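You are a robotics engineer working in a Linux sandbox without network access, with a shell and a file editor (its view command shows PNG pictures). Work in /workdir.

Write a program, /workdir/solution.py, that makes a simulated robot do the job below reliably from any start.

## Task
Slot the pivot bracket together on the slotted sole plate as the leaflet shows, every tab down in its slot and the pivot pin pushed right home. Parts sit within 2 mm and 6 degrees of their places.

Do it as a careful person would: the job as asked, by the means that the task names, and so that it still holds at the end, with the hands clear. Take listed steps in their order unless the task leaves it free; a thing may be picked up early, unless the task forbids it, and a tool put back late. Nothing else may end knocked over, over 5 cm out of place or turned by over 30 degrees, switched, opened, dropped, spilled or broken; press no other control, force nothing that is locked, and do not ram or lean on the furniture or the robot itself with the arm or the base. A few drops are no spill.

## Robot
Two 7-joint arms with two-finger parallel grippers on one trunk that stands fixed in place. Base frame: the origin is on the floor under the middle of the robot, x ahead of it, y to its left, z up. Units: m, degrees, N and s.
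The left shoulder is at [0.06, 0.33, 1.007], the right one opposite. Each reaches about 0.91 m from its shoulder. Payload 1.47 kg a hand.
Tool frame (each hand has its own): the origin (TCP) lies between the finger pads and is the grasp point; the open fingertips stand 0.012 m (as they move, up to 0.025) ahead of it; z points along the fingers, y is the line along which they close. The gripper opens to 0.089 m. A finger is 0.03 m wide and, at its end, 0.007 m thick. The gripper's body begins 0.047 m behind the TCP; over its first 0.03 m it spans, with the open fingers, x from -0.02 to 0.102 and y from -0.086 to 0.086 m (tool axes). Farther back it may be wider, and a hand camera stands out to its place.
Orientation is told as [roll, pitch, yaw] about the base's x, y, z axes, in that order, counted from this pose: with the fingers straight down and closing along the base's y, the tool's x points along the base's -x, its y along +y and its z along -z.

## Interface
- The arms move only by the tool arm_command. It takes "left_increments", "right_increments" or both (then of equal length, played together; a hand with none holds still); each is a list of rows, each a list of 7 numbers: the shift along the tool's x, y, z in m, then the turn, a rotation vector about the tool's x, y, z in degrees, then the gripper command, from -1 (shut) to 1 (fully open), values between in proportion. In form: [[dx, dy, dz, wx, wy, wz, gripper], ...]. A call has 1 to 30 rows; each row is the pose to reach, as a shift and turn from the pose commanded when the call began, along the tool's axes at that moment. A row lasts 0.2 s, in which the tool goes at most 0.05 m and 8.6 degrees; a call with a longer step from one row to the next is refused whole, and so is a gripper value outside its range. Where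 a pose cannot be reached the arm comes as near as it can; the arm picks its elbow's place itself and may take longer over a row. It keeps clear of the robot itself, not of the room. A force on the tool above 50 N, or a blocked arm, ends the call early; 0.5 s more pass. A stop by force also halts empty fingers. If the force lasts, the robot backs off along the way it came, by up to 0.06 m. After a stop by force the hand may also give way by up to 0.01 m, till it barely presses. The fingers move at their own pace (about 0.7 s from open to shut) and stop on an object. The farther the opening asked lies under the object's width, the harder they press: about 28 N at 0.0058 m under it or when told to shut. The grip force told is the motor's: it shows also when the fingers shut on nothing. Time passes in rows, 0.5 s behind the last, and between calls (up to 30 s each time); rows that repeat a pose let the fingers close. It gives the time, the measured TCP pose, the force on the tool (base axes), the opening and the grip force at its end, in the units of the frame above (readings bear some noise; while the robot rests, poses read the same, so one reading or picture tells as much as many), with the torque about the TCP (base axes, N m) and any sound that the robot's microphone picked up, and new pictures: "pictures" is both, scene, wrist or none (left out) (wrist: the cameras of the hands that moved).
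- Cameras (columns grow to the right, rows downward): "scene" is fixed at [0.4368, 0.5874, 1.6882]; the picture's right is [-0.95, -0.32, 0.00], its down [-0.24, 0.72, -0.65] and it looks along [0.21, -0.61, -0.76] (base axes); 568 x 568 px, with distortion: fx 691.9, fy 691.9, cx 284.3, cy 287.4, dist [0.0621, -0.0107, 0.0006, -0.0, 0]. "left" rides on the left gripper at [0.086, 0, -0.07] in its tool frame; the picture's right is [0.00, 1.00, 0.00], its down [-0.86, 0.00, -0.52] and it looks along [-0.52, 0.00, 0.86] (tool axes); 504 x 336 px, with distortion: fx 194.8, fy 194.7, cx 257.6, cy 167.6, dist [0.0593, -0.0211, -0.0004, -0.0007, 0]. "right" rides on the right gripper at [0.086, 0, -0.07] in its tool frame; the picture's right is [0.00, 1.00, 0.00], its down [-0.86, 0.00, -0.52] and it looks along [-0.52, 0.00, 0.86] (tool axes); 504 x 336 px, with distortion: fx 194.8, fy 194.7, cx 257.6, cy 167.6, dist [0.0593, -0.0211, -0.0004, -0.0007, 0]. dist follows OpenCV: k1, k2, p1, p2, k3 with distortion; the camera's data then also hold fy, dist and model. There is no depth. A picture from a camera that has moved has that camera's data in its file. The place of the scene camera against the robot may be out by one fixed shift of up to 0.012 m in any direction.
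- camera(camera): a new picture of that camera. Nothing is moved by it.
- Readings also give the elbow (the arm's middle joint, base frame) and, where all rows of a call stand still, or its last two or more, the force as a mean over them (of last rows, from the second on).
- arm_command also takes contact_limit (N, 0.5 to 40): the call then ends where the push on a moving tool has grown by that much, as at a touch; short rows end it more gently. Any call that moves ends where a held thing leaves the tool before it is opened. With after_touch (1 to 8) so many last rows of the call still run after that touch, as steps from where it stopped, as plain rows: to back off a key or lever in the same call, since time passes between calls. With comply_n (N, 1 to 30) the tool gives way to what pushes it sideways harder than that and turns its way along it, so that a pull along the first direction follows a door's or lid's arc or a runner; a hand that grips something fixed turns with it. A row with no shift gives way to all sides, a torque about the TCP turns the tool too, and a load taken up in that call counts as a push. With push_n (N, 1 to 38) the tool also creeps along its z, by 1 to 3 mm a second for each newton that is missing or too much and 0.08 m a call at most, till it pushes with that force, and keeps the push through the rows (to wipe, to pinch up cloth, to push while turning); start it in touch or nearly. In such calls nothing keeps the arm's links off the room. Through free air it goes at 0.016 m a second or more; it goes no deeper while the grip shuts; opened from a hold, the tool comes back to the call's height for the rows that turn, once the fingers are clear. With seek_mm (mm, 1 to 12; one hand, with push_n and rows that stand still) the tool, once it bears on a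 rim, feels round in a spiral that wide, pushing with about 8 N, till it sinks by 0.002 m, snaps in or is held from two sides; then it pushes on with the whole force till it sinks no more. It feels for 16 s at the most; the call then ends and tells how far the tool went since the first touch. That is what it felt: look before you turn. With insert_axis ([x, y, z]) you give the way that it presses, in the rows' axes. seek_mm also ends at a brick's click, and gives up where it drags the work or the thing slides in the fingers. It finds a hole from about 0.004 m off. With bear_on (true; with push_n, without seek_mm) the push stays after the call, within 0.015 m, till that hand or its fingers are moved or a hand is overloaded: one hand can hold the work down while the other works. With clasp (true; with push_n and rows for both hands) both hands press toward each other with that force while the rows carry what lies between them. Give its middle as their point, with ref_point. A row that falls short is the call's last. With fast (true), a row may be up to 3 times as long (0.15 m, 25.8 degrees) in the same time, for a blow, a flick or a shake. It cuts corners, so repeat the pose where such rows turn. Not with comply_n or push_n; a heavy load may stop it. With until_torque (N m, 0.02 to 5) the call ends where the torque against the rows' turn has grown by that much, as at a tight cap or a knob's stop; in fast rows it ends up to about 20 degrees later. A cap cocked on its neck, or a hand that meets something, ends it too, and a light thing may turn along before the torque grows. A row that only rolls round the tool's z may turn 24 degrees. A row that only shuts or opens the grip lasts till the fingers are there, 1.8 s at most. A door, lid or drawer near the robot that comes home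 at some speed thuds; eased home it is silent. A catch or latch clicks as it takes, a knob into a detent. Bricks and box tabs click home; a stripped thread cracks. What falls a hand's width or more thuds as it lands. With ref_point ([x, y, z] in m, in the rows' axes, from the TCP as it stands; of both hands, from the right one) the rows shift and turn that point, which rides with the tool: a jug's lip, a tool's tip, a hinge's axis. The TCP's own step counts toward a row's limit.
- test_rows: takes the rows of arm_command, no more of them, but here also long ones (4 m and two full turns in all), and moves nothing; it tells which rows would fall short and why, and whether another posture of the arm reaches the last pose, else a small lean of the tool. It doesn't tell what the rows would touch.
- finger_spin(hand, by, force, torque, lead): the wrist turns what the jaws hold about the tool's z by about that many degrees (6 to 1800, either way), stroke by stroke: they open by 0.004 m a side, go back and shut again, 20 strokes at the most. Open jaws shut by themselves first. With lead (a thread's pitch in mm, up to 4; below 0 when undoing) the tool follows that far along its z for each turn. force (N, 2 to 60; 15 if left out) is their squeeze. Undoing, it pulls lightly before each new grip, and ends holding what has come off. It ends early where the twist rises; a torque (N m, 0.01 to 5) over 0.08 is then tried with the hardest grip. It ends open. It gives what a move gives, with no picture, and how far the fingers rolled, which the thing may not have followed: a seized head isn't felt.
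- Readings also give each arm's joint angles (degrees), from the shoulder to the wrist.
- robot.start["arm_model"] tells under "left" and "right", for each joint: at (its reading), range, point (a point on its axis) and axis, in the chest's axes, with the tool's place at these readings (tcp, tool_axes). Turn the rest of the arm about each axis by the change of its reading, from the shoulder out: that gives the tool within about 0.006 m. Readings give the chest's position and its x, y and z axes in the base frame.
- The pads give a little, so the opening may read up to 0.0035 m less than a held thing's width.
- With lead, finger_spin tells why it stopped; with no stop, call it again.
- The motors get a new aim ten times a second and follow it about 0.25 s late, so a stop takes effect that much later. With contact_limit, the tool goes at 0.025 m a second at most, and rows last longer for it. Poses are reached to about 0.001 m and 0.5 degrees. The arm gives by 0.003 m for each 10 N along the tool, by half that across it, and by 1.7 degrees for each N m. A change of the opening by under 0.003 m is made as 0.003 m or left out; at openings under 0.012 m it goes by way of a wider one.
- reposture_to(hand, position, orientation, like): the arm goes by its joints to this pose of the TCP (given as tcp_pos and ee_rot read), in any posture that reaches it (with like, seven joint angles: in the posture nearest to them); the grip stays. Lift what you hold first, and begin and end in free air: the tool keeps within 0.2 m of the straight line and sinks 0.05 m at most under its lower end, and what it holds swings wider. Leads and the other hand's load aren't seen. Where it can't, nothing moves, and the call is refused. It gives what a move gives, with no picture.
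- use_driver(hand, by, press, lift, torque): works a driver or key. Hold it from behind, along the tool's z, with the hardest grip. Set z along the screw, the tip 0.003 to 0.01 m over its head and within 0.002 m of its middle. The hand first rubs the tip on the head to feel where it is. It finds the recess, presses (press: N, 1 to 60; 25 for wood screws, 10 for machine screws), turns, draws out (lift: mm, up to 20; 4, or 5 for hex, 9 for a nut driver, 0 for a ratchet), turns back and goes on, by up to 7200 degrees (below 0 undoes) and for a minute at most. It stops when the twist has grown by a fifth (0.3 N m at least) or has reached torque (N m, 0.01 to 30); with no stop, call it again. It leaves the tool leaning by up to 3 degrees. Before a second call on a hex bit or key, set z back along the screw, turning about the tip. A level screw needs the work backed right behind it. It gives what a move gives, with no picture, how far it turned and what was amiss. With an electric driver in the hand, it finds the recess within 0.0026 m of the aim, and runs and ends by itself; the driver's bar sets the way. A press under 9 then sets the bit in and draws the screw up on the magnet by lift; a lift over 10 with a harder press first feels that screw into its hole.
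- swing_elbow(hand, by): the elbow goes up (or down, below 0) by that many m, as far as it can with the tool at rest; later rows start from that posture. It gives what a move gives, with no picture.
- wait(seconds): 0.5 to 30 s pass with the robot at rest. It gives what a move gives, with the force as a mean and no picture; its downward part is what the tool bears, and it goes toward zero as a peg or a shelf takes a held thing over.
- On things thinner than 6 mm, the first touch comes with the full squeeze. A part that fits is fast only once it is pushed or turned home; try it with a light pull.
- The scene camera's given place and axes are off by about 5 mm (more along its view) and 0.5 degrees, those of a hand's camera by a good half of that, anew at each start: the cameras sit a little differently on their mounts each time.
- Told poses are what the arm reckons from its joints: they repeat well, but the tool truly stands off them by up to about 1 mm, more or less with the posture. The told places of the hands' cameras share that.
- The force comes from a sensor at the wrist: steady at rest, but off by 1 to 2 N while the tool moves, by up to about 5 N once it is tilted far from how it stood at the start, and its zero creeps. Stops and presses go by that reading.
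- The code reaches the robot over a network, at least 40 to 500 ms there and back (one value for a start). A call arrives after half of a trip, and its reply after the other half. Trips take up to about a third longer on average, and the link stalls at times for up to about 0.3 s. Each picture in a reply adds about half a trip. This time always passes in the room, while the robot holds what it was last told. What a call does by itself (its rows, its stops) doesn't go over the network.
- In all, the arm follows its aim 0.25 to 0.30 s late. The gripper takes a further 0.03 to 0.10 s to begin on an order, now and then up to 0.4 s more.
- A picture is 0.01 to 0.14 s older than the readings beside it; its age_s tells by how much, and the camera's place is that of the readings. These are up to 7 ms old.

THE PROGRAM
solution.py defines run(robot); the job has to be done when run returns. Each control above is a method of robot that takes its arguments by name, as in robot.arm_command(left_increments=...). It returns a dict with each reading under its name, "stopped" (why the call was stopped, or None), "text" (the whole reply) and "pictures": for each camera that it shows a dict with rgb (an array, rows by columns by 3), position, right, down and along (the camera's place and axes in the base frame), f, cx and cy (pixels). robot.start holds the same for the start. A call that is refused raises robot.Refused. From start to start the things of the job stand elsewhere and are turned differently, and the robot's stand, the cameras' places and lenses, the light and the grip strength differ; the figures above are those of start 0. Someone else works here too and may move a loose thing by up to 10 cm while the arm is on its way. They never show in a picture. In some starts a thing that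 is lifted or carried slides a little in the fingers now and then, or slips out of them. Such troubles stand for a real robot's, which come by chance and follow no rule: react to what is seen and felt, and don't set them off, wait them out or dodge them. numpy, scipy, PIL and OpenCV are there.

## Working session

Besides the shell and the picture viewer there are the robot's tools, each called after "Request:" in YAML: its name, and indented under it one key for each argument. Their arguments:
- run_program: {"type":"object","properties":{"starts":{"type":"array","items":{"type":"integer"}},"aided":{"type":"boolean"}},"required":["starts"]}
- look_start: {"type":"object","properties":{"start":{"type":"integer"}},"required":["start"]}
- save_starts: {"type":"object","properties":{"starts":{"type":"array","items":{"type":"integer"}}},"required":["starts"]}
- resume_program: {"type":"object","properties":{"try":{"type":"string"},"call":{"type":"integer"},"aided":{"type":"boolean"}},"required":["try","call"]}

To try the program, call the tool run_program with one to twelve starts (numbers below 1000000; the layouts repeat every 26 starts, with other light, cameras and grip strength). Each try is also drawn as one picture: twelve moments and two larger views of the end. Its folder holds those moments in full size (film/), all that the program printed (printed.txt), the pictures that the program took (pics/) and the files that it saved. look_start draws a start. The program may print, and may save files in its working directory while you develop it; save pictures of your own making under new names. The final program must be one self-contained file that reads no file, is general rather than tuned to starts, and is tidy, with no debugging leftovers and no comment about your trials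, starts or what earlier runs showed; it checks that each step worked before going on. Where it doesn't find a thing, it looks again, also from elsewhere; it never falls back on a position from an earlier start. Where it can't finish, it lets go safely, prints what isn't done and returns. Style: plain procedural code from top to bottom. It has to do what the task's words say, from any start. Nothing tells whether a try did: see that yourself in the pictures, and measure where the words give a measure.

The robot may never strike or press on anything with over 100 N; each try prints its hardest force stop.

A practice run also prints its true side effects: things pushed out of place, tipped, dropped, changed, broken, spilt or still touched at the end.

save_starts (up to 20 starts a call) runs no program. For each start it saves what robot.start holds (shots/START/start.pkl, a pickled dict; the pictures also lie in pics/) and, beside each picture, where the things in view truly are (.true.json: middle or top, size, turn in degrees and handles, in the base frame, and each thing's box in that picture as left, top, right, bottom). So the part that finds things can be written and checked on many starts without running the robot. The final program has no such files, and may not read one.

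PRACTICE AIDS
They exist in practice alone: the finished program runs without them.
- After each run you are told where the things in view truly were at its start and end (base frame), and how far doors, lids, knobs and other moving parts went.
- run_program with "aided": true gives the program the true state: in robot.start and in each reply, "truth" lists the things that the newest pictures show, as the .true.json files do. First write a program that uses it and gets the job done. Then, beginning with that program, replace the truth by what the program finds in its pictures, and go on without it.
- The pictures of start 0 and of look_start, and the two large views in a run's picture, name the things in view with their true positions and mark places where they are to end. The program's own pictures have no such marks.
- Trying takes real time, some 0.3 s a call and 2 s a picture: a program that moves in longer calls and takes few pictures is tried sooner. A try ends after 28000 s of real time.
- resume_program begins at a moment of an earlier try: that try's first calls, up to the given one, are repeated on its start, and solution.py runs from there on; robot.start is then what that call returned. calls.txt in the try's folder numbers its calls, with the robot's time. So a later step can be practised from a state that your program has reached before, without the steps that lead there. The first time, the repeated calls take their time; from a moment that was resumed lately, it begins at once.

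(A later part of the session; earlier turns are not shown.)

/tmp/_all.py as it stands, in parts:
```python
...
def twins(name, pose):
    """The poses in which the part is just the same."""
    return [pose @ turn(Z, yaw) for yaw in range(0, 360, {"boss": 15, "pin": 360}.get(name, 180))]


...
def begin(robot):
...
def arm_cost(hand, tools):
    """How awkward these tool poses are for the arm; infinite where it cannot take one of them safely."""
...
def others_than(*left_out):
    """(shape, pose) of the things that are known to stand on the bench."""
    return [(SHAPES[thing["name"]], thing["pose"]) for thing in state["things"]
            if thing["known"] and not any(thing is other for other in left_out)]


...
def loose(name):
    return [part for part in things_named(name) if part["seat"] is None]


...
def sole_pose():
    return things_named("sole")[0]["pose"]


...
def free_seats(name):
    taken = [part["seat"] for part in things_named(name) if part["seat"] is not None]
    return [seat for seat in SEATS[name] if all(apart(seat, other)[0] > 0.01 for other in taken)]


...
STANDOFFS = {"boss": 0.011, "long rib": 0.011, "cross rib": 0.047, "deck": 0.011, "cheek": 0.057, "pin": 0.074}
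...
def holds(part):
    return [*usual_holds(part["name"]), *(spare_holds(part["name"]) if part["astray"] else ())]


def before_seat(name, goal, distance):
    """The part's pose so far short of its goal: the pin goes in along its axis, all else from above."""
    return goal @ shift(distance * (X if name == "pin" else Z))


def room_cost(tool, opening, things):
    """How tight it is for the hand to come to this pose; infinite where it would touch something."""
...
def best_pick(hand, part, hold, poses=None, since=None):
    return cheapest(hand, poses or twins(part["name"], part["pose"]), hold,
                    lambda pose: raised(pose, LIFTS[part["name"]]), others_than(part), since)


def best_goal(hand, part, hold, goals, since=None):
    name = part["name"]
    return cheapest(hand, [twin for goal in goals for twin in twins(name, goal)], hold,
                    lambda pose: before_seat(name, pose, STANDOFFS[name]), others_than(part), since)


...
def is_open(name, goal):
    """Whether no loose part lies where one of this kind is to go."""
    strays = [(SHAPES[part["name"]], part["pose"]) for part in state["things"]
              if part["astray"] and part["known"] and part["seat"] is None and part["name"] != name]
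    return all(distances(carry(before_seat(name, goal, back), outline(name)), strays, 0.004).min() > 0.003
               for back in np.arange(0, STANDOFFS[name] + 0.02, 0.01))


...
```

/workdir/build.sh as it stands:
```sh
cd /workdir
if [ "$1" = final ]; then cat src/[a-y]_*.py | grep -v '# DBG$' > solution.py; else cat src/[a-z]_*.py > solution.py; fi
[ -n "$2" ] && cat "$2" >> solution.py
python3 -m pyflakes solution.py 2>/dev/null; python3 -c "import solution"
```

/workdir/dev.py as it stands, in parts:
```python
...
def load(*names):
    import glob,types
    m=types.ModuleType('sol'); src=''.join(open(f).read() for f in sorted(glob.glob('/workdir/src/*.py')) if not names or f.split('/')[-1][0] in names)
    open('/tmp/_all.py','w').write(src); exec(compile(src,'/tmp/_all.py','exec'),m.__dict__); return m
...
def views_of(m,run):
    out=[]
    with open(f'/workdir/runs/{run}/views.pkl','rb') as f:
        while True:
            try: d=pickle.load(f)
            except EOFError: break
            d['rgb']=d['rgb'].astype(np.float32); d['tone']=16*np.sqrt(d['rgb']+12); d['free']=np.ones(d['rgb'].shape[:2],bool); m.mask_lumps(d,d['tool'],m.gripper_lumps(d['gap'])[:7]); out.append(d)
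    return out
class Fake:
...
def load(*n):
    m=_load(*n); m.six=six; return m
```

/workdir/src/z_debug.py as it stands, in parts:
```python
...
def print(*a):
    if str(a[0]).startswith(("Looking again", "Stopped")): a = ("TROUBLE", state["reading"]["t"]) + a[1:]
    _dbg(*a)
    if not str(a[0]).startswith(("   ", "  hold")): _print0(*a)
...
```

```bash
cd /workdir && cat src/g_handle.py src/h_plate.py
```

```text
# ---------------------------------------------------------------- picking up and putting in

UNITS = np.array([MM, MM, MM, DEG, DEG, DEG])
STIFFNESS = np.array([4, 4, 4, 0.8, 0.8, 0.8])    # of the arm, in N per mm and N m per degree
BEARABLE = np.array([3, 3, 3, 0.3, 0.3, 0.3])     # N and N m that do not yet shift the sole plate
# The quick and the slow sweep that find a part's slots: which of its six freedoms, and by how many mm or degrees.
SWEEPS = {"boss": ((0, 1.3), (1, 1.3)), "long rib": ((1, 1), (5, 0.6)), "cross rib": ((1, 1), (5, 0.7)),
          "deck": ((1, 1), (5, 0.6)), "cheek": ((3, 1.3), (5, 1.2)), "pin": ((0, 1.5), (1, 1.5))}


def grip(hand, part, pose, hold):
    """Brings the fingers round a part that has this pose and shuts them; the pads centre and square it."""
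    grasp = pose @ hold["tool"]
    set_fingers({hand: hold["width"] + PLAY})
    move(hand, [backed_off(grasp, 0.035)])
    if follow(hand, [grasp], contact_limit=6) and apart(tool_pose(hand), grasp)[0] > 0.002:
        raise RuntimeError("the fingers met something on their way to the " + part["name"])
    set_fingers({hand: 0})
    if abs(finger_gap(hand) - hold["width"]) > 0.002:
        raise RuntimeError("the fingers missed the " + part["name"])
    off = untwist(inverse(tool_pose(hand)) @ grasp) * [1, 0, 1, 0, 1, 0]
    state["held"][hand], state["grip"][hand] = (part, twist(off) @ inverse(hold["tool"])), finger_gap(hand)


def take(way):
    """Goes over the part, makes sure that it is still there, and grips it."""
    part, hand, hold, pose = way["part"], way["hand"], way["hold"], way["pose"]
    name, things = part["name"], others_than()
    print("   == " + name, hand, np.round(pose[:3, 3], 3), "lean", round(180 - tilt_of(pose @ hold["tool"])), "w", hold["width"], "cost %.1f" % way["cost"], "to", np.round(way["goal"][:3, 3], 3))  # DBG
    park(*HANDS)
    for height in np.arange(0.05, 0.15, 0.01):
        over = within_reach(hand, backed_off(pose @ hold["tool"], height))
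        if clearance(carry(over, hand_points(FULL_OPENING)), things) > 0.008:
            break
    state["opening"][hand] = FULL_OPENING
    travel(hand, over)
    level = flat_pose(*pose[:3, 3], heading(pose))
    found = fit(moved(SHAPES[name], inverse(level) @ pose), level, [look(hand)], (3, 3, 0.7, 0, 0, 0 if name == "boss" else 2),
                (4, 2.5, 1.5, 1.2), others_than(part))
    print("   part fit", name, round(found["match"], 2), found["count"], six(level, found["pose"]))  # DBG
    lose(part)
    if found["match"] < (0.35 if part["astray"] else 0.48):
        raise RuntimeError("the %s is not where it was" % name)
    part["pose"] = levelled(found["pose"], level[2, 3]) @ inverse(level) @ pose
    grip(hand, part, part["pose"], hold)


def let_go(hand):
    state["held"].pop(hand, None)
    set_fingers({hand: min(finger_gap(hand) + PLAY, FULL_OPENING)})
    move(hand, [within_reach(hand, backed_off(tool_pose(hand), 0.045))], step=0.015)


def wrench_on(hand):
    return np.array([state["reading"][hand + "_force"], state["reading"][hand + "_torque"]])


def feel_in(hand, goal, way_out, tare, patience, drops_home=False):
    """Works the held part to its goal in short steps, led by the force; whether it got there.

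    Poses are kept as offsets from the goal, in mm and degrees, with z along the way out. While the
    part sinks it gives way to what touches it; where it bears on a rim it is swept to and fro.
    A part that drops home by itself is there as soon as it has entered.
    """
    part, in_hand = state["held"][hand]
    out = way_out @ goal[:3, :3]
    lean = twist(np.r_[0, 0, 0, unit(np.cross(Z, out)) * np.arccos(np.clip(out[2], -1, 1))])
    goal, in_hand = goal @ lean, in_hand @ lean
    quick, slow = np.zeros((2, 6))
    (first, quick[first]), (second, slow[second]) = SWEEPS[part["name"]]
    unswept = (quick == 0) & (slow == 0) & (np.arange(6) < 2)
    aim = untwist(inverse(goal) @ tool_pose(hand) @ in_hand) / UNITS
    middle, level, stuck = np.zeros(6), np.inf, 0
    while True:
        now = untwist(inverse(goal) @ tool_pose(hand) @ in_hand) / UNITS
        force, torque = (wrench_on(hand) - tare) @ goal[:3, :3]
        push = np.r_[force, torque + np.cross(carry(inverse(goal), tool_pose(hand)[:3, 3]) - now[:3] * MM, force)]
        level, stuck = (now[2], 0) if now[2] < level - 0.4 else (level, stuck + 1)
        print("      feel", stuck, np.round(now, 1), np.round(push[:3], 1), np.round(push[3:], 2))  # DBG
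        deep = now[2] < 2.3
        if deep and drops_home:
            return True
        home = deep and stuck > 0 and push[2] > 4
        over = home or stuck > patience + 4 * deep or now[2] < -6
        wanted, limit = middle, BEARABLE.copy()
        if over:
            limit[:] = 0
        elif stuck > 2 and not deep:
            size, phase = min(0.7 + stuck / 50, 1.8), 2 * np.pi * (stuck - 2)
            wanted = middle + size * (quick * np.sin(phase / 13) + slow * np.sin(phase / 47))
        elif np.linalg.norm(force) > 1.3:
            limit[:2] = 0
            middle[unswept] = now[unswept]
        error = (wanted - now) * (np.abs(wanted - now) > [0.25, 0.25, 0, 0, 0, 0])
        new = aim + np.clip(0.7 * error, (push - limit) / STIFFNESS, (push + limit) / STIFFNESS)
        press = 0.5 if over else 5.5 if deep or stuck % 13 == 2 else 3.2
        new[2] = aim[2] + (push[2] - press) / 2.5 if stuck or over else now[2] - np.clip(now[2] + 0.5, 1.2, 3)
        stopped = send({hand: [goal @ twist(new * UNITS) @ inverse(in_hand)]}, goal @ twist(aim * UNITS) @ inverse(in_hand))
        if stopped:
            raise RuntimeError("the %s could not be put in (%s)" % (part["name"], stopped.split(";")[0]))
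        if over:
            return home
        aim = new


def set_down(hand, goal, lift):
    """Carries the held part to a place on the bench or in its rack and leaves it there."""
    part, in_hand = state["held"][hand]
    carry_to(hand, raised(goal, LIFTS[part["name"]]) @ inverse(in_hand), lift)
    feel_in(hand, goal, Z, wrench_on(hand), 20)
    part.update(pose=goal, known=True)
    let_go(hand)


def watch(watcher):
    """A picture by one hand's camera of what the other one holds."""
    view, hand = look(watcher), other_hand(watcher)
    mask_lumps(view, tool_pose(hand), gripper_lumps(finger_gap(hand)))
    return view


def side_views(hand):
    """A picture of the held part's face by the other hand's camera, if that hand has room."""
    watcher, pose = other_hand(hand), held_pose(hand)
    face = pose[:3, 0 if state["held"][hand][0]["name"] == "boss" else 1]
    busy = cKDTree(carry(tool_pose(hand), moving_points(hand)))
    things, points = others_than(), hand_points(FULL_OPENING)
    options = []
    for distance, out, swing_by in itertools.product((0.24, 0.3), (70, 60, 50), (0, 20, -20, 40, -40)):
        tool = shift(pose[:3, 3]) @ turn(Z, swing_by) @ shift(-pose[:3, 3]) @ gaze(watcher, pose[:3, 3], distance, 0, out)
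        placed = carry(tool, points)
        if (arm_cost(watcher, [tool]) < np.inf and clearance(placed, things) > 0.02
                and fence_room(placed) > 0.06 and busy.query(placed[::3])[0].min() > 0.06):
            sight = unit(pose[:3, 3] - (tool @ MOUNT)[:3, 3])
            options.append((min(abs(sight @ face), 0.55) - distance - abs(swing_by) / 400, tool))
    if not options:
        return []
    state["opening"][watcher] = FULL_OPENING
    travel(watcher, max(options, key=lambda option: option[0])[1])
    view = watch(watcher)
    park(watcher)
    view["pose"] = sole_pose() @ inverse(fit_work([view])) @ view["pose"]
    return [view]


def measure_hold(hand, views):
    """Finds out from the hand's own picture and these views how the part sits in the fingers, as it may have slid."""
    part, pads = state["held"][hand][0], tool_pose(hand) @ shift(0, 0, 0.015)
    at_pads = inverse(pads) @ held_pose(hand)
    starts = [backed_off(pads, -down) @ turn(Y, tilt) for down in (0, 0.005, 0.01) for tilt in (0, 6, -6)]
    found = best_fit(moved(SHAPES[part["name"]], at_pads), starts, views + [look(hand)], (6, 0.5, 6, 0.2, 6, 0.3), others_than())
    print("  hold", part["name"], len(views), round(found["match"], 2), found["count"], six(held_pose(hand), found["pose"] @ at_pads))  # DBG
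    if found["match"] > 0.4:
        state["held"][hand] = (part, inverse(tool_pose(hand)) @ found["pose"] @ at_pads)


def hand_over(way):
    """Holds the part up for the other hand, which takes it."""
    giver, taker, part = way["hand"], other_hand(way["hand"]), way["part"]
    carry_to(giver, way["meeting"] @ inverse(state["held"][giver][1]), LIFTS[part["name"]])
    state["opening"][taker] = FULL_OPENING
    travel(taker, held_pose(giver) @ way["second"]["tool"] @ shift(0, 0, -0.08))
    measure_hold(giver, [watch(taker)])
    grip(taker, part, held_pose(giver), way["second"])
    let_go(giver)
    park(giver)


def line_up(hand, seat):
    """Looks at the held part and the plate together and sets the part just before its seat; gives the goal."""
    (part, in_hand), view = state["held"][hand], look(hand)
    name = part["name"]
    held = fit(SHAPES[name], held_pose(hand), [view], (3, 1, 3, 0.2, 3, 0.3), (6, 4, 2.5, 1.5, 1.2))
    print("   held fit", name, round(held["match"], 2), held["count"], six(held_pose(hand), held["pose"]))  # DBG
    in_hand = shift(0, (inverse(tool_pose(hand)) @ held["pose"] - in_hand)[1, 3], 0) @ in_hand
    state["held"][hand] = (part, in_hand)
    put_sole(levelled(fit_work([view]), sole_pose()[2, 3]))
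    ready = before_seat(name, sole_pose() @ seat, STANDOFFS[name])
    distance, angle = apart(held_pose(hand), ready)
    if distance > 0.0015 or angle > 0.8:
        move(hand, [ready @ inverse(in_hand)], step=0.005)
    return sole_pose() @ seat


def put_in(hand, goal):
    """Carries the held part to its seat, feels it home, lets go and checks that it sits."""
    part, in_hand = state["held"][hand]
    name, seat = part["name"], inverse(sole_pose()) @ goal
    way_out = (before_seat(name, goal, 1) - goal)[:3, 3]
    carry_to(hand, before_seat(name, goal, STANDOFFS[name]) @ inverse(in_hand), LIFTS[name])
    tare = wrench_on(hand)
    for attempt in range(3):
        if attempt or part["astray"] and name != "boss":
            measure_hold(hand, side_views(hand))
        goal = line_up(hand, seat)
        if feel_in(hand, goal, way_out, tare, 4, name == "boss"):
            break
        measure_hold(hand, side_views(hand))
        if feel_in(hand, goal, way_out, tare, 60, name == "boss"):
            break
        move(hand, [shift(way_out * (STANDOFFS[name] - (held_pose(hand) - goal)[:3, 3] @ way_out)) @ tool_pose(hand)], 0.003)
    else:
        raise RuntimeError("the %s would not go in" % name)
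    print("   in", name, hand, attempt, six(goal, held_pose(hand)))  # DBG
    part.update(pose=goal, seat=seat, known=True)
    let_go(hand)
    check_seat(part, way_out, look(hand))


def carry_out(way):
    """Takes a part and brings it to its goal, which is its seat or else a spot on the bench."""
    take(way)
    hand = way["hand"]
    if "meeting" in way:
        hand_over(way)
        hand = other_hand(hand)
    if is_on_plate(way["goal"][:3, 3]):
        put_in(hand, way["goal"])
    else:
        set_down(hand, way["goal"], LIFTS[way["part"]["name"]])


def check_seat(part, way_out, view):
    """A glance at the part that was just seated and at the bosses; any doubt calls for a look from all round."""
    slack = (4, 0.5, 0.5, 0.5, 2, 2) if part["name"] == "pin" else (0.5, 0.5, 4, 2, 2, 0.5)
    found = fit(SHAPES[part["name"]], part["pose"], [view], slack, (5, 3, 2, 1.5, 1.2), others_than(part))
    shares = [brass_share(view, boss["pose"], others_than(boss)) for boss in things_named("boss") if boss["seat"] is not None]
    print("   seat fit", part["name"], round(found["match"], 2), found["count"], six(part["pose"], found["pose"]), [s if s is None else round(s, 2) for s in shares])  # DBG
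    if (found["match"] < 0.45 or (found["pose"] - part["pose"])[:3, 3] @ way_out > 0.002
            or any(share is not None and share < 0.3 for share in shares)):
        state["work_in_doubt"] = True


# ---------------------------------------------------------------- drawing the plate within reach

PLATE_RIM = np.array([(x, y, z) for x in range(-110, 111, 10) for y in range(-70, 71, 10) for z in (-3, 14)
                      if abs(x) == 110 or abs(y) == 70]) * MM
FINGER_CORNER = DOWN @ turn(Y, 40) @ shift(0.015, 0, -finger_tip(0))


def pick_options(part):
    """(cost, hand, hold) for each way in which an arm reaches the part, easiest first."""
    name = part["name"]
    options = [(hold["cost"] + min(arm_cost(hand, [pose @ hold["tool"], raised(pose, LIFTS[name]) @ hold["tool"]])
                                   for pose in twins(name, part["pose"])), hand, hold["tool"])
               for hand in HANDS for hold in usual_holds(name)]
    return sorted((option for option in options if option[0] < np.inf), key=lambda option: option[0])


def building_cost(sole, options):
    """How hard the arms would find it to fill the seats of a plate that lies so."""
    total = 0
    for name, parts in options.items():
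        costs = np.full((len(parts), len(SEATS[name])), 50.0)
        for row, col in np.ndindex(costs.shape):
            for cost, hand, hold in parts[row]:
                for pose in twins(name, sole @ SEATS[name][col]) if cost < costs[row, col] else ():
                    tools = [pose @ hold, before_seat(name, pose, STANDOFFS[name]) @ hold]
                    costs[row, col] = min(costs[row, col], cost + 1.5 * arm_cost(hand, tools))
        total += costs[linear_sum_assignment(costs)].sum()
    return total


def in_the_way(route, point):
    """Whether a boss at this point would be touched by the plate."""
    return any(np.linalg.norm(np.maximum(np.abs(carry(inverse(pose), point)[:2]) - (0.11, 0.07), 0)) < 0.019 for pose in route)


def plate_routes():
    """Ways to slide the plate toward the robot, as lists of poses, the best first; staying put is one of them."""
    start, yaw = sole_pose()[:3, 3], heading(sole_pose())
    bosses = things_named("boss")
    fixed = others_than(*bosses, *things_named("sole"))
    options = {name: [pick_options(part) for part in things_named(name)] for name in NEEDED if name != "boss"}
    routes = []
    for dx, dy, swing_by in itertools.product(np.arange(0, 0.6 - start[0], -0.02), np.arange(-0.03, 0.07, 0.03), (0, 20, -20)):
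        route = [flat_pose(start[0] + dx * s, start[1] + dy * s, start[2], yaw + swing_by * s) for s in np.linspace(0, 1, 7)]
        effort = np.hypot(dx, dy) / 0.08 + abs(swing_by) / 40
        if effort > 0.01:
            rooms = [distances(carry(pose, PLATE_RIM), fixed, 0.03).min() for pose in route[::2]]
            if min(rooms) < min(0.012, rooms[0] - 0.001) or rooms[-1] < 0.02 or carry(route[-1], PLATE_RIM)[:, 0].min() < 0.51:
                continue
            effort += 0.5 + 0.7 * sum(in_the_way(route, boss["pose"][:3, 3]) for boss in bosses)
        routes.append((effort + building_cost(route[-1], options), route))
    return [route for _, route in sorted(routes, key=lambda entry: entry[0])]


def finger_paths(route):
    """Poses for both hands that draw the plate along the route by two of its corner holes, or None."""
    things = others_than(*things_named("sole"), *things_named("boss"))
    choices = {hand: [] for hand in HANDS}
    for hand, seat, spin in itertools.product(HANDS, SEATS["boss"], (0, 25, -25)):
        holes = [(pose @ seat)[:3, 3] for pose in route]
        tools = [flat_pose(*hole, bearing(hand, hole) + spin) @ FINGER_CORNER for hole in holes]
        cost = arm_cost(hand, tools) + abs(spin) / 50 + 3 * holes[0][0]
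        if cost < np.inf:
            choices[hand].append((cost + max(room_cost(raised(tool, 0.002), 0, things) for tool in tools[::3]), tools))
    points = hand_points(0)[::3]
    for left, right in sorted(itertools.product(*choices.values()), key=lambda pair: pair[0][0] + pair[1][0]):
        pairs = list(zip(left[1], right[1]))[::3]
        if left[0] + right[0] < np.inf and all(
                a[1, 3] - b[1, 3] > 0.07 and cKDTree(carry(a, points)).query(carry(b, points))[0].min() > 0.035 for a, b in pairs):
            return {"left": left[1], "right": right[1]}
    return None


def slide_plate(route, paths):
    park(*HANDS)
    for hand in HANDS:
        state["opening"][hand] = 0
        travel(hand, raised(paths[hand][0], 0.015))
        follow(hand, [raised(paths[hand][0], -0.009)], contact_limit=4)
        if tool_pose(hand)[2, 3] > paths[hand][0][2, 3] - 0.0012:
            raise RuntimeError("a fingertip did not find its hole in the sole plate")
    offsets = {hand: shift(tool_pose(hand)[:3, 3] - paths[hand][0][:3, 3] - 0.004 * Z) for hand in HANDS}
    stopped = send({hand: [offsets[hand] @ between(a, b, share) for a, b in zip(tools, tools[1:]) for share in (0.25, 0.5, 0.75, 1)]
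                    for hand, tools in paths.items()})
    behind = np.mean([tool_pose(hand)[:2, 3] - (offsets[hand] @ paths[hand][-1])[:2, 3] for hand in HANDS], 0)
    put_sole(shift(*behind, 0) @ route[-1])
    send({hand: [raised(tool_pose(hand), up) for up in (0.01, 0.025, 0.05)] for hand in HANDS})
    if stopped:
        raise RuntimeError("the sole plate stuck")


def clearing_way(boss, route):
    """A way to stand a boss where the plate will not sweep, or None."""
    return fetching_way(boss, lambda spot: not any(in_the_way(route, spot + 0.012 * way) for way in (X, -X, Y, -Y)))


def bring_plate_near():
    """One step toward having the plate where the arms can build on it. It is slid while bare, as it may jolt."""
    for route in plate_routes()[:12]:
        if np.allclose(route[0], route[-1]):
            break
        paths = finger_paths(route)
        ways = [clearing_way(boss, route) for boss in things_named("boss") if paths and in_the_way(route, boss["pose"][:3, 3])]
        if paths and all(ways):
            if ways:
                return carry_out(ways[0])
            slide_plate(route, paths)
            state["work_in_doubt"] = True
            break
    state["plate_near"] = True
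```

```bash
cd /workdir && cat src/y_main.py src/z_debug.py drop.py dev.py ed.py t8.py; ls runs | tail -3; nproc
```

```text
# ---------------------------------------------------------------- the job

def still_to_do():
    """The names of the parts that are not seated yet, one for each part, in the leaflet's order."""
    return [name for name, count in NEEDED.items()
            for _ in range(count - sum(part["seat"] is not None for part in things_named(name)))]


def put_back(hand):
    """Sets the held part down where it came from, or else on a free spot."""
    part, in_hand = state["held"][hand]
    hold = dict(tool=inverse(in_hand), width=finger_gap(hand))
    cost, goal = best_pick(hand, part, hold, [part["pose"]])
    spots = free_spots(part)
    if cost == np.inf and spots:
        goal = best_pick(hand, part, hold, [resting(part["name"], spot, held_pose(hand)) for spot in spots])[1]
    set_down(hand, goal, 0.005)
    lose(part)


def free_hands():
    """After a mishap: notes where a part was lost, draws the fingers clear and puts back what is still held."""
    for hand in list(filter(has_lost_hold, state["held"])):
        state["held"][hand][0]["pose"] = held_pose(hand)
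        del state["held"][hand]
    for hand in HANDS:
        if (hand not in state["held"] or len(state["held"]) == 2) and tool_pose(hand)[2, 3] < state["bench"] + 0.22:
            if finger_gap(hand) > 0.002:
                let_go(hand)
            else:
                move(hand, [within_reach(hand, backed_off(tool_pose(hand), 0.045))], step=0.015)
    for hand in list(state["held"]):
        park(other_hand(hand))
        put_back(hand)
    park(*HANDS)


def way_for_bosses():
    """The next move with a boss: stand one up, fetch one that cannot be seated from where it is, or seat one."""
    bosses = loose("boss")
    upright = [boss for boss in bosses if tilt_of(boss["pose"]) < 1]
    for boss in bosses:
        way = standing_way(boss) if tilt_of(boss["pose"]) >= 1 else None
        if way:
            return way
    goals = [goal for goal in (sole_pose() @ seat for seat in free_seats("boss")) if is_open("boss", goal)]
    ways = shared_ways(upright, goals)
    for boss in upright:
        if not boss.get("fetched") and not any(way and way["part"] is boss for way in ways):
            boss["fetched"] = True
            way = fetching_way(boss)
            if way:
                return way
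    return easiest(ways)


def way_for(name):
    """The next move with a rib, the deck, a cheek or the pin; one that lies astray comes first."""
    goals = [goal for goal in (sole_pose() @ seat for seat in free_seats(name)) if is_open(name, goal)]
    for part in loose(name):
        if part["astray"] and goals:
            return easiest(ways_to(part, goals)) or relay_way(part, goals)
    return easiest(shared_ways(loose(name), goals))


def next_step():
    """Does the next thing toward the finished bracket; False where there is no way to go on."""
    to_do = still_to_do()
    if not state["plate_near"] and all(tilt_of(boss["pose"]) < 1 for boss in loose("boss")):
        bring_plate_near()
        return True
    way = way_for_bosses() if to_do[0] == "boss" else way_for(to_do[0])
    for part in state["things"]:
        if not way and to_do[0] == "boss" != part["name"] and part["astray"] and part["seat"] is None:
            way = way_for(part["name"])
    if way:
        carry_out(way)
        state["work_in_doubt"] |= not still_to_do()
    return bool(way)


def find_lost(names):
    return all(find_again(part) for name in names for part in things_named(name) if not part["known"])


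def build():
    """Seats one part after the other. After a mishap it frees the hands, looks again and goes on."""
    mishaps = handled = 0
    for _ in range(60):
        try:
            if handled < mishaps:
                free_hands()
                handled = mishaps
            if not find_lost(list(NEEDED)[1:]):
                return
            if state["work_in_doubt"]:
                check_work()
            if not find_lost(NEEDED) or not still_to_do() or not next_step():
                return
        except (RuntimeError, state["robot"].Refused) as trouble:
            print("Looking again:", trouble)
            mishaps, state["work_in_doubt"] = mishaps + 1, True
            if mishaps > 8:
                return


def withdraw(hand):
    """Lowers what the hand may still hold until it is borne, lets go and takes the arm home."""
    if hand in state["held"] and not has_lost_hold(hand):
        follow(hand, [raised(tool_pose(hand), -0.15)], contact_limit=4)
    if hand in state["held"] or tool_pose(hand)[2, 3] < state["bench"] + 0.05:
        let_go(hand)
    park(hand)


def run(robot):
    begin(robot)
    for step in (survey, build):
        try:
            step()
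        except (RuntimeError, robot.Refused) as trouble:
            print("Stopped:", trouble)
            break
    for hand in HANDS:
        try:
            withdraw(hand)
        except (RuntimeError, robot.Refused) as trouble:
            print("The %s arm did not get home: %s" % (hand, trouble))
    print("Not seated: " + ", ".join(still_to_do()) if still_to_do() else "The bracket is together.")

# ---- development only
import pickle as _pk, time as _tm
_LOG = []
_send0, _look0 = send, look
_print0 = print
_F = []
def _dbg(*a):
    if not _F: _F.append(open("log.txt", "w"))
    _print0(*a, file=_F[0], flush=True)
def print(*a):
    if str(a[0]).startswith(("Looking again", "Stopped")): a = ("TROUBLE", state["reading"]["t"]) + a[1:]
    _dbg(*a)
    if not str(a[0]).startswith(("   ", "  hold")): _print0(*a)
def six(a, b):
    return np.round(untwist(inverse(a) @ b) / [MM, MM, MM, DEG, DEG, DEG], 2)
np.set_printoptions(suppress=True, linewidth=200)
def send(paths, aim=None, **o):
    try: r = _send0(paths, aim, **o)
    except RuntimeError:
        _dbg("      LOST", state["reading"]["t"], state["reading"]["stopped"], state["reading"].get("heard"), [(p["name"], np.round(held_pose(h)[:3, 3], 3)) for h, (p, q) in state["held"].items()]); raise
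    R = state["reading"]
    for h, p in paths.items() if aim is None or r else ():
        e = (tool_pose(h)[:3, 3] - p[-1][:3, 3]) * 1e3
        _dbg("      %6.1f %s n%d %s e%s a%.1f F%s T%s w%.1f q7 %d el%.2f s%.3f q6 %d %s %s %s" % (R["t"], h[0], len(p), np.round(p[-1][:3, 3], 3), np.round(e, 1), apart(tool_pose(h), p[-1])[1], R[h + "_force"], R[h + "_torque"], R[h + "_gripper_width"] * 1e3,
              R[h + "_joint angles"][6], R[h + "_elbow"][1], stretch(h, p[-1]), R[h + "_joint angles"][5], "pred %d %.2f" % (lambda b, e: (b, e[1]))(*wrist_and_elbow(h, within_reach(h, p[-1]))), {k: v for k, v in o.items() if k in ("contact_limit", "push_n", "seek_mm", "comply_n")} or "", (r or "")[:150]))
    for k in R:
        if not k.startswith(("left_", "right_", "chest")) and k not in ("t", "text", "stopped", "pictures", "truth") and "joints allow" not in k + str(R[k]) and "so far" not in k: _dbg("         >>", k, str(R[k])[:300])
    return r
def look(hand):
    v = _look0(hand)
    d = {k: v[k] for k in ("pose", "tool", "hand", "f", "c", "dist")}
    d.update(rgb=v["rgb"].astype(np.uint8), t=state["reading"]["t"], gap=finger_gap(hand), bench=state["bench"], things=[dict(t, **{"in hand": any(t is p for p, _ in state["held"].values())}) for t in state["things"]],
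             opening=dict(state["opening"]), held={h: (p["name"], q) for h, (p, q) in state["held"].items()}, truth=_TRUTH[0],
             extra={k: (dict(state[k]) if k == "grip" else state[k]) for k in ("grip", "far_fence", "side_fence", "plate_near")})
    _dbg("      look #%d %s" % (len(_LOG), hand)); _LOG.append(0)
    with open("views.pkl", "ab") as f: _pk.dump(d, f)
    return v
_TRUTH = [None]
_begin0 = begin
def begin(robot):
    _begin0(robot)
    cam = robot.camera
    def camera(**k):
        r = cam(**k); _TRUTH[0] = r.get("truth"); return r
    try: robot.camera = camera
    except Exception as e: _dbg("no wrap", e)

# ---- forced drops (development only)
_rng = np.random.default_rng()
DROPS = {}
_carry0 = carry_to
def carry_to(hand, goal, lift):
    part = state["held"][hand][0]; name = part["name"]
    if not DROPS.get(name) or part["astray"]:
        return _carry0(hand, goal, lift)
    DROPS[name] -= 1
    start = raised(tool_pose(hand), lift); legs = carrying_legs(hand, start, goal)
    n = len(legs[0]) + len(legs[-1]); k = int(_rng.integers(n // 6, n - 2))
    move(hand, [start, legs[0][0]], step=0.01)
    leg = legs[0]
    if k >= len(leg):
        move(hand, leg[2:-1:2] + leg[-1:], step=0.018); k -= len(leg); leg = legs[-1]; move(hand, leg[:1], step=0.01)
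    k = max(0, min(k, len(leg) - 3))
    move(hand, leg[2:k:2] + leg[k:k + 1], step=0.018)
    part["pose"] = held_pose(hand); del state["held"][hand]
    state["opening"][hand] = min(FULL_OPENING, finger_gap(hand) + 0.045)
    follow(hand, leg[k + 1:k + 4] + [leg[min(k + 3, len(leg) - 1)]] * 2)
    _dbg("   DROP", name, np.round(part["pose"][:3, 3], 3), state["reading"].get("heard"))
    raise RuntimeError("forced drop of " + name)
import numpy as np, cv2, json, pickle
def loadpic(png):
    d=json.load(open(png[:-4]+'.json'))
    for k in ('position','right','down','along','dist'): d[k]=np.array(d[k],float)
    d['rgb']=cv2.imread(png)[:,:,::-1].copy()
    return d
def KR(p):
    K=np.array([[p['f'],0,p['cx']],[0,p.get('fy',p['f']),p['cy']],[0,0,1]])
    R=np.array([p['right'],p['down'],p['along']],float)
    u,_,vt=np.linalg.svd(R)
    return K,u@vt
def proj(p,P):
    K,R=KR(p); P=np.asarray(P,float); sh=P.shape[:-1]
    Q=(P.reshape(-1,3)-p['position'])@R.T
    x,y=Q[:,0]/Q[:,2],Q[:,1]/Q[:,2]; k1,k2,p1,p2,k3=p['dist']; r2=x*x+y*y
    g=1+k1*r2+k2*r2*r2+k3*r2**3
    xd=x*g+2*p1*x*y+p2*(r2+2*x*x); yd=y*g+p1*(r2+2*y*y)+2*p2*x*y
    return np.stack([K[0,0]*xd+K[0,2],K[1,1]*yd+K[1,2]],-1).reshape(sh+(2,))
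def rays(p,uv):
    K,R=KR(p)
    n=cv2.undistortPointsIter(np.asarray(uv,float).reshape(-1,1,2),K,p['dist'],None,None,(3,50,1e-10)).reshape(-1,2)
    d=np.c_[n,np.ones(len(n))]@R
    return d/np.linalg.norm(d,axis=1)[:,None]
def onz(p,uv,z):
    d=rays(p,uv); return p['position']+d*((z-p['position'][2])/d[:,2])[:,None]
def rect(p,o,ex,ey,w,h,res):
    u,v=np.meshgrid((np.arange(int(w/res))+.5)*res-w/2,(np.arange(int(h/res))+.5)*res-h/2)
    P=np.asarray(o)+u[...,None]*np.asarray(ex)+v[...,None]*np.asarray(ey)
    m=proj(p,P).astype(np.float32)
    return cv2.remap(p['rgb'],m[...,0],m[...,1],cv2.INTER_CUBIC)
def save(n,im): cv2.imwrite(n,np.ascontiguousarray(im[:,:,::-1]) if im.ndim==3 else im)
def load(*names):
    import glob,types
    m=types.ModuleType('sol'); src=''.join(open(f).read() for f in sorted(glob.glob('/workdir/src/*.py')) if not names or f.split('/')[-1][0] in names)
    open('/tmp/_all.py','w').write(src); exec(compile(src,'/tmp/_all.py','exec'),m.__dict__); return m
def overlay(m,view,things,k=3,mask=False,others=()):
    im=view['rgb'].astype(np.uint8).copy()
    if mask: im[~view['free']]=im[~view['free']]//2+np.array([0,0,100],np.uint8)
    im=cv2.resize(im,None,fx=k,fy=k,interpolation=cv2.INTER_CUBIC)
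    for i,(shape,pose) in enumerate(things):
        P,T=m.visible_edges(view,shape,pose,[t for j,t in enumerate(things) if j!=i]+list(others))
        if len(P):
            for u,v in m.project(view,m.carry(pose,P))[0]: cv2.circle(im,(int(((u+.5)*k-.5)*16),int(((v+.5)*k-.5)*16)),16,(0,255,0),-1,cv2.LINE_AA,4)
    return im
np.set_printoptions(precision=2,suppress=True,linewidth=170)
def views_of(m,run):
    out=[]
    with open(f'/workdir/runs/{run}/views.pkl','rb') as f:
        while True:
            try: d=pickle.load(f)
            except EOFError: break
            d['rgb']=d['rgb'].astype(np.float32); d['tone']=16*np.sqrt(d['rgb']+12); d['free']=np.ones(d['rgb'].shape[:2],bool); m.mask_lumps(d,d['tool'],m.gripper_lumps(d['gap'])[:7]); out.append(d)
    return out
class Fake:
    def __init__(s,n): s.start=pickle.load(open(f'/workdir/shots/{n%26}/start.pkl','rb'))
def truth(n): return json.load(open(f'/workdir/shots/{n%26}/pics/000_scene.true.json'))['things']

def fake_world(m,n):
    """state from the truth of layout n"""
    m.begin(Fake(n)); T=truth(n); S=m.state
    g=lambda nm:[t for t in T if t['name']==nm]
    t=g('slotted sole plate')[0]; m.add_thing('sole',m.flat_pose(*t['centre'][:2],0.746,t['yaw']))
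    d=g('narrow deck plate')[0]; o=d['centre'][1]+0.29
    for name,pose in (('rib rack',m.flat_pose(.685,.195+o,.74,-90)),('deck',m.flat_pose(.67,-.29+o,.762,-90)),('cheek rack',m.flat_pose(.765,-.29+o,.74,-90)),('pin',m.flat_pose(.584,-.312+o,.764,-90))):
        m.add_thing(name,pose)
        for p,pl in m.WITH_IT[name]: m.add_thing(p,pose@pl)
    for t in g('threaded weld boss'): m.add_thing('boss',m.flat_pose(*t['centre'][:2],0.745,0))
    S['far_fence']=max(.82,*(t['pose'][0,3]+.025 for t in S['things'])); S['side_fence']=min(t['pose'][1,3]-(0.19 if t['name']=='deck' else 0.07) for t in S['things'])
    return o
CENTRE={'boss':(0,0,5),'long rib':(0,0,20),'cross rib':(0,0,17.5),'deck':(0,0,3),'cheek':(0,0,3),'pin':(-20.75,0,0),'sole':(0,0,-3)}
def true_near(v,name,p):
    c=[t for t in v['truth'] or [] if name in t['name'] and 'stop' not in t['name']]
    return min(c,key=lambda t:np.linalg.norm(np.array(t['centre'])-p)) if c else None
def held_errors(m,V):
    for k,v in enumerate(V):
        for h,(n,q) in v['held'].items():
            if h!=v['hand']: continue
            P=v['tool']@q; c=m.carry(P,np.array(CENTRE[n])*1e-3); t=true_near(v,n,c)
            S=[x for x in v['things'] if x['name']=='sole'][0]['pose']; cs=m.carry(S,np.array(CENTRE['sole'])*1e-3); ts=true_near(v,'sole',cs)
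            if t: print(k,round(v['t']),n,h,'true-est',(np.array(t['centre'])-c)@P[:3,:3]*1e3,'tilt',t.get('tilt'),'| sole',(np.array(ts['centre'])-cs)*1e3 if ts else None)
def six(a,b):
    from scipy.spatial.transform import Rotation as R
    p=np.linalg.inv(a)@b; return np.round(np.r_[p[:3,3]*1e3,R.from_matrix(p[:3,:3]).as_rotvec(degrees=True)],2)
_load=load
def load(*n):
    m=_load(*n); m.six=six; return m
def sub(path, old, new, count=1):
    path='/workdir/src/'+path; s=open(path).read()
    assert old in s, (path, old[:60])
    open(path,'w').write(s.replace(old,new,count))
def cut(path, start, end, new):
    path='/workdir/src/'+path; s=open(path).read(); a=s.index(start); b=s.index(end,a+1) if end else len(s)
    open(path,'w').write(s[:a]+new+s[b:])
from dev import *
import time,sys
m=load(*"abcdefghy")
fake_world(m,3); S=m.state
m.put_sole(m.flat_pose(.66,-.024,.746,89))
for b,p in zip(m.things_named('boss'),((.571,-.2),(.821,.052),(.54,.189),(.54,.129))): b['pose']=m.flat_pose(*p,.745,0)
for name,c in m.NEEDED.items():
    for _ in range(c):
        t=time.time(); w=m.easiest(m.shared_ways(m.loose(name),[m.sole_pose()@s for s in m.free_seats(name)])); t1=time.time()
        h=w['hand']; H=w['hold']['tool']; w['part']['known']=False; S['held'][h]=(w['part'],m.inverse(H)); S['opening'][h]=0; S['reading'][h+'_gripper_width']=w['hold']['width']
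        a=m.raised(w['pose'],m.LIFTS[name])@H; b=m.before_seat(name,w['goal'],m.STANDOFFS[name])@H
        L=m.carrying_legs(h,a,b); t2=time.time()
        print(name,h,w['pose'][:2,3],w['goal'][:2,3],'cost %.1f tilt %d'%(w['cost'],180-m.tilt_of(H)),'rise',[round((l[0][2,3]-a[2,3])*1e3) for l in L],'goal %.0f'%((b[2,3]-a[2,3])*1e3),'via',L[0][-1][:2,3],'%.1f %.1f s'%(t1-t,t2-t1))
        S['held'].clear(); w['part'].update(pose=w['goal'],seat=m.inverse(m.sole_pose())@w['goal'],known=True)
031_start16
031_start17
031_start18
2
```

```bash
cd /workdir && sh build.sh && tail -3 solution.py
```

```text
        r = cam(**k); _TRUTH[0] = r.get("truth"); return r
    try: robot.camera = camera
    except Exception as e: _dbg("no wrap", e)
```

Request:
run_program:
  starts: [18,20,22]
  aided: true

```text
start 18: the program ran to its end; ended at 381 s after 204 calls; force stops 0; side effects: none; picture: runs/032_start18/film.png
truly, at the start (base frame, m): slotted sole plate middle [0.7, -0.016, 0.743], turned -91.0 degrees; long rib middle [0.71, 0.195, 0.771], turned -90.0 degrees; sloped cross rib middle [0.61, 0.195, 0.769], turned -90.0 degrees; round-topped cheek plate middle [0.765, -0.247, 0.799], turned -90.0 degrees; long rib middle [0.76, 0.195, 0.771], turned -90.0 degrees; sloped cross rib middle [0.66, 0.195, 0.769], turned -90.0 degrees; round-topped cheek plate middle [0.765, -0.333, 0.799], turned -90.0 degrees; narrow deck plate middle [0.67, -0.29, 0.765], turned -90.0 degrees; threaded weld boss middle [0.558, 0.162, 0.75], turned -43.0 degrees; threaded weld boss middle [0.583, -0.07, 0.75], turned 179.0 degrees; threaded weld boss middle [0.815, -0.166, 0.75], turned 11.0 degrees; threaded weld boss middle [0.817, -0.33, 0.75],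 turned 44.0 degrees; pivot pin middle [0.584, -0.29, 0.764], turned 0.0 degrees; blue stop pin middle [0.587, 0.516, 0.768], turned -90.0 degrees; blue stop pin middle [0.587, 0.46, 0.768], turned -90.0 degrees; orange star knob middle [0.57, 0.585, 0.754], turned 0.0 degrees
truly, at the end (base frame, m): slotted sole plate middle [0.7, -0.016, 0.743], turned -91.0 degrees; long rib middle [0.722, -0.016, 0.766], turned -91.0 degrees; sloped cross rib middle [0.61, 0.195, 0.769], turned -90.0 degrees; round-topped cheek plate middle [0.765, -0.247, 0.799], turned -90.0 degrees; long rib middle [0.677, -0.016, 0.766], turned -91.0 degrees; sloped cross rib middle [0.7, 0.044, 0.763], turned -1.0 degrees; round-topped cheek plate middle [0.763, -0.333, 0.799], turned -90.0 degrees; narrow deck plate middle [0.67, -0.29, 0.765], turned -90.0 degrees; threaded weld boss middle [0.649, 0.077, 0.751], turned -73.0 degrees; threaded weld boss middle [0.753, 0.075, 0.751], turned 179.0 degrees; threaded weld boss middle [0.75, -0.109, 0.751], turned 23.0 degrees; threaded weld boss middle [0.647, -0.108, 0.751], turned 103.0 degrees; pivot pin middle [0.584, -0.29, 0.764], turned 0.0 degrees; blue stop pin middle [0.587, 0.404, 0.768], turned -90.0 degrees; blue stop pin middle [0.643, 0.404, 0.768], turned -90.0 degrees; blue stop pin middle [0.643, 0.46, 0.768], turned -90.0 degrees
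Not seated: cross rib, deck, cheek, cheek, pin

start 20: the program ran to its end; ended at 327 s after 210 calls; force stops 0; side effects: none; picture: runs/032_start20/film.png
truly, at the start (base frame, m): slotted sole plate middle [0.715, -0.028, 0.743], turned -84.0 degrees; long rib middle [0.71, 0.195, 0.771], turned -90.0 degrees; sloped cross rib middle [0.61, 0.195, 0.769], turned -90.0 degrees; round-topped cheek plate middle [0.765, -0.247, 0.799], turned -90.0 degrees; long rib middle [0.76, 0.195, 0.771], turned -90.0 degrees; sloped cross rib middle [0.66, 0.195, 0.769], turned -90.0 degrees; round-topped cheek plate middle [0.765, -0.333, 0.799], turned -90.0 degrees; narrow deck plate middle [0.67, -0.29, 0.765], turned -90.0 degrees; threaded weld boss middle [0.538, 0.089, 0.75], turned 170.0 degrees; threaded weld boss middle [0.588, 0.073, 0.75], turned 180.0 degrees; threaded weld boss middle [0.842, -0.103, 0.75], turned -170.0 degrees; threaded weld boss middle [0.555, -0.101, 0.75], turned 14.0 degrees; pivot pin middle [0.584, -0.29, 0.764], turned 0.0 degrees; blue stop pin middle [0.587, 0.404, 0.768], turned -90.0 degrees
truly, at the end (base frame, m): slotted sole plate middle [0.715, -0.028, 0.743], turned -84.0 degrees; long rib middle [0.737, -0.026, 0.766], turned -84.0 degrees; sloped cross rib middle [0.61, 0.195, 0.769], turned -90.0 degrees; round-topped cheek plate middle [0.765, -0.247, 0.799], turned -90.0 degrees; long rib middle [0.692, -0.031, 0.766], turned -84.0 degrees; sloped cross rib middle [0.708, 0.031, 0.763], turned 6.0 degrees; round-topped cheek plate middle [0.765, -0.333, 0.799], turned -90.0 degrees; narrow deck plate middle [0.67, -0.29, 0.765], turned -90.0 degrees; threaded weld boss middle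 [0.653, 0.058, 0.751], turned 158.0 degrees; threaded weld boss middle [0.756, 0.069, 0.751], turned 141.0 degrees; threaded weld boss middle [0.776, -0.114, 0.751], turned -136.0 degrees; threaded weld boss middle [0.673, -0.126, 0.751], turned 35.0 degrees; pivot pin middle [0.584, -0.29, 0.764], turned 0.0 degrees; short frame tube middle [0.76, 0.401, 0.752], turned 0.0 degrees; short frame tube middle [0.76, 0.463, 0.752], turned 0.0 degrees
Not seated: cross rib, deck, cheek, cheek, pin

start 22: the program ran to its end; ended at 253 s after 144 calls; force stops 0; side effects: none; picture: runs/032_start22/film.png
truly, at the start (base frame, m): slotted sole plate middle [0.738, -0.084, 0.743], turned -81.0 degrees; long rib middle [0.71, 0.195, 0.771], turned -90.0 degrees; sloped cross rib middle [0.61, 0.195, 0.769], turned -90.0 degrees; round-topped cheek plate middle [0.765, -0.247, 0.799], turned -90.0 degrees; long rib middle [0.76, 0.195, 0.771], turned -90.0 degrees; sloped cross rib middle [0.66, 0.195, 0.769], turned -90.0 degrees; round-topped cheek plate middle [0.765, -0.333, 0.799], turned -90.0 degrees; narrow deck plate middle [0.67, -0.29, 0.765], turned -90.0 degrees; threaded weld boss middle [0.579, -0.042, 0.75], turned -128.0 degrees; threaded weld boss middle [0.56, 0.006, 0.75], turned -3.0 degrees; threaded weld boss middle [0.866, -0.152, 0.75], turned 0.0 degrees; threaded weld boss middle [0.728, 0.076, 0.75], turned -176.0 degrees; pivot pin middle [0.584, -0.29, 0.764], turned 0.0 degrees
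truly, at the end (base frame, m): slotted sole plate middle [0.738, -0.084, 0.743], turned -81.0 degrees; long rib middle [0.715, -0.087, 0.766], turned -81.0 degrees; round-topped cheek plate middle [0.765, -0.247, 0.799], turned -90.0 degrees; long rib middle [0.76, 0.195, 0.771], turned -90.0 degrees; narrow deck plate middle [0.67, -0.29, 0.765], turned -90.0 degrees; threaded weld boss middle [0.7, -0.183, 0.751], turned -103.0 degrees; threaded weld boss middle [0.671, -0.001, 0.751], turned -10.0 degrees; threaded weld boss middle [0.804, -0.167, 0.751], turned -51.0 degrees; pivot pin middle [0.584, -0.29, 0.764], turned 0.0 degrees; blue stop pin middle [0.643, 0.404, 0.768], turned -90.0 degrees; short frame tube middle [0.76, 0.401, 0.752], turned 0.0 degrees
Not seated: long rib, cross rib, cross rib, deck, cheek, cheek, pin
```

```bash
cd /workdir && grep -v "^      " runs/032_start18/log.txt | tail -22; cat >> dev.py <<'EOF'
def restore(m,run,k=-1):
    V=views_of(m,run); v=V[k]; m.begin(Fake(int(run.split('start')[1]))); S=m.state
    S['things']=[dict(t) for t in v['things']]; S['bench']=v['bench']; S.update({a:b for a,b in v['extra'].items() if a!='grip'})
    return V
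EOF
cat > q.py <<'EOF'
from dev import *
m=load(*"abcdefghy")
for run,name in (('032_start18','cross rib'),('032_start22','long rib')):
    restore(m,run); S=m.state
    goals=[m.sole_pose()@s for s in m.free_seats(name)]
    print(run,[g[:3,3] for g in goals],[m.is_open(name,g) for g in goals],[(p['pose'][:3,3],p['known'],p['astray']) for p in m.loose(name)])
    for p in m.loose(name):
        for hold in m.holds(p):
            for h in m.HANDS:
                c,pose=m.best_pick(h,p,hold)
                g=m.best_goal(h,p,hold,goals)[0]
                ac=[m.arm_cost(h,[t@hold['tool'],m.before_seat(name,t,m.STANDOFFS[name])@hold['tool']]) for t in m.twins(name,goals[0])]
                rc=[m.room_cost(t@hold['tool'],hold['width']+m.PLAY,m.others_than(p)) for t in m.twins(name,goals[0])]
                print(h,'%.1f'%hold['cost'],'%.1f %.1f'%(c,g),np.array(ac),np.array(rc))
EOF
python3 q.py
```

```text
   == long rib left [0.76  0.194 0.75 ] lean 15 w 0.005 cost 2.5 to [ 0.678 -0.016  0.745]
   part fit long rib 0.75 227 [-0.71  0.05  0.4  -0.    0.   -0.13]
   carry heights [40, 4] goal -14 via [0.681 0.132]
   held fit long rib 0.88 141 [ 0.12 -0.08 -0.24  0.14 -0.03  0.09]
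   sole fit 0.77 448 [-0.22 -0.45 -0.04 -0.01 -0.1  -0.07]
   in long rib left 0 [-0.22 -0.2   0.1  -0.   -0.   -0.  ]
   seat fit long rib 0.83 299 [-0.17  0.38  0.17  0.99 -0.16 -0.26] [np.float64(0.94), np.float64(0.97), None, None]
   == long rib left [0.71  0.194 0.75 ] lean 25 w 0.005 cost 3.2 to [ 0.722 -0.017  0.745]
   part fit long rib 0.79 221 [-0.63  0.29  0.39  0.    0.   -0.01]
   carry heights [4, -2] goal -14 via [0.718 0.073]
   held fit long rib 0.9 122 [ 0.09 -0.02 -0.1  -0.01  0.13 -0.01]
   sole fit 0.77 522 [ 0.2   0.44  0.26 -0.17 -0.11  0.11]
   in long rib left 0 [-0.52  0.47 -0.1   0.    0.   -0.12]
   seat fit long rib 0.88 228 [-0.33  0.79 -0.48  0.45  0.07  0.02] [np.float64(0.99), np.float64(0.92), None, None]
   == cross rib left [0.66  0.194 0.75 ] lean 5 w 0.005 cost 1.3 to [0.701 0.044 0.745]
   part fit cross rib 0.81 123 [-0.27  0.21  0.25 -0.    0.   -0.55]
   carry heights [6, 30] goal 22 via [0.707 0.112]
   held fit cross rib 0.93 54 [-0.6  -0.09  0.1   0.03  0.23  0.02]
   sole fit 0.78 895 [-0.72 -0.27  0.84  0.03  0.01 -0.1 ]
   in cross rib left 0 [-0.03  0.3   0.01  0.1  -0.2   0.09]
   seat fit cross rib 0.93 122 [-0.18  0.26  0.45 -0.11 -0.24  0.15] [np.float64(0.92), np.float64(0.8), np.float64(0.69), None]
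Not seated: cross rib, deck, cheek, cheek, pin
032_start18 [array([ 0.7 , -0.08,  0.74])] [True] [(array([0.61, 0.19, 0.75]), True, False)]
left 0.0 0.3 inf [inf inf] [0.13 0.13]
right 0.0 inf 0.4 [3.02 0.26] [0.13 0.13]
left 0.0 0.3 inf [inf inf] [0.45 0.45]
right 0.0 inf 0.5 [4.4  0.01] [0.45 0.45]
left 0.2 0.3 inf [inf inf] [0.91 0.91]
right 0.2 inf 0.9 [ inf 0.01] [0.91 0.91]
032_start22 [array([ 0.76, -0.08,  0.75])] [True] [(array([0.76, 0.19, 0.75]), True, False)]
left 0.0 2.1 inf [inf inf] [0 0]
right 0.0 inf inf [inf inf] [0 0]
left 0.0 1.7 inf [inf inf] [0 0]
right 0.0 inf inf [inf inf] [0 0]
left 0.2 1.5 inf [inf inf] [0 0]
right 0.2 inf inf [inf inf] [0 0]
left 0.4 1.3 inf [inf inf] [0 0]
right 0.4 inf inf [inf inf] [0 0]
left 0.6 1.1 inf [inf inf] [0 0]
right 0.6 inf inf [inf inf] [0 0]
left 1.0 1.1 inf [inf inf] [0 0]
right 1.0 inf inf [inf inf] [0 0]
left 1.4 1.0 inf [inf inf] [0 0]
right 1.4 inf inf [inf inf] [0 0]
```

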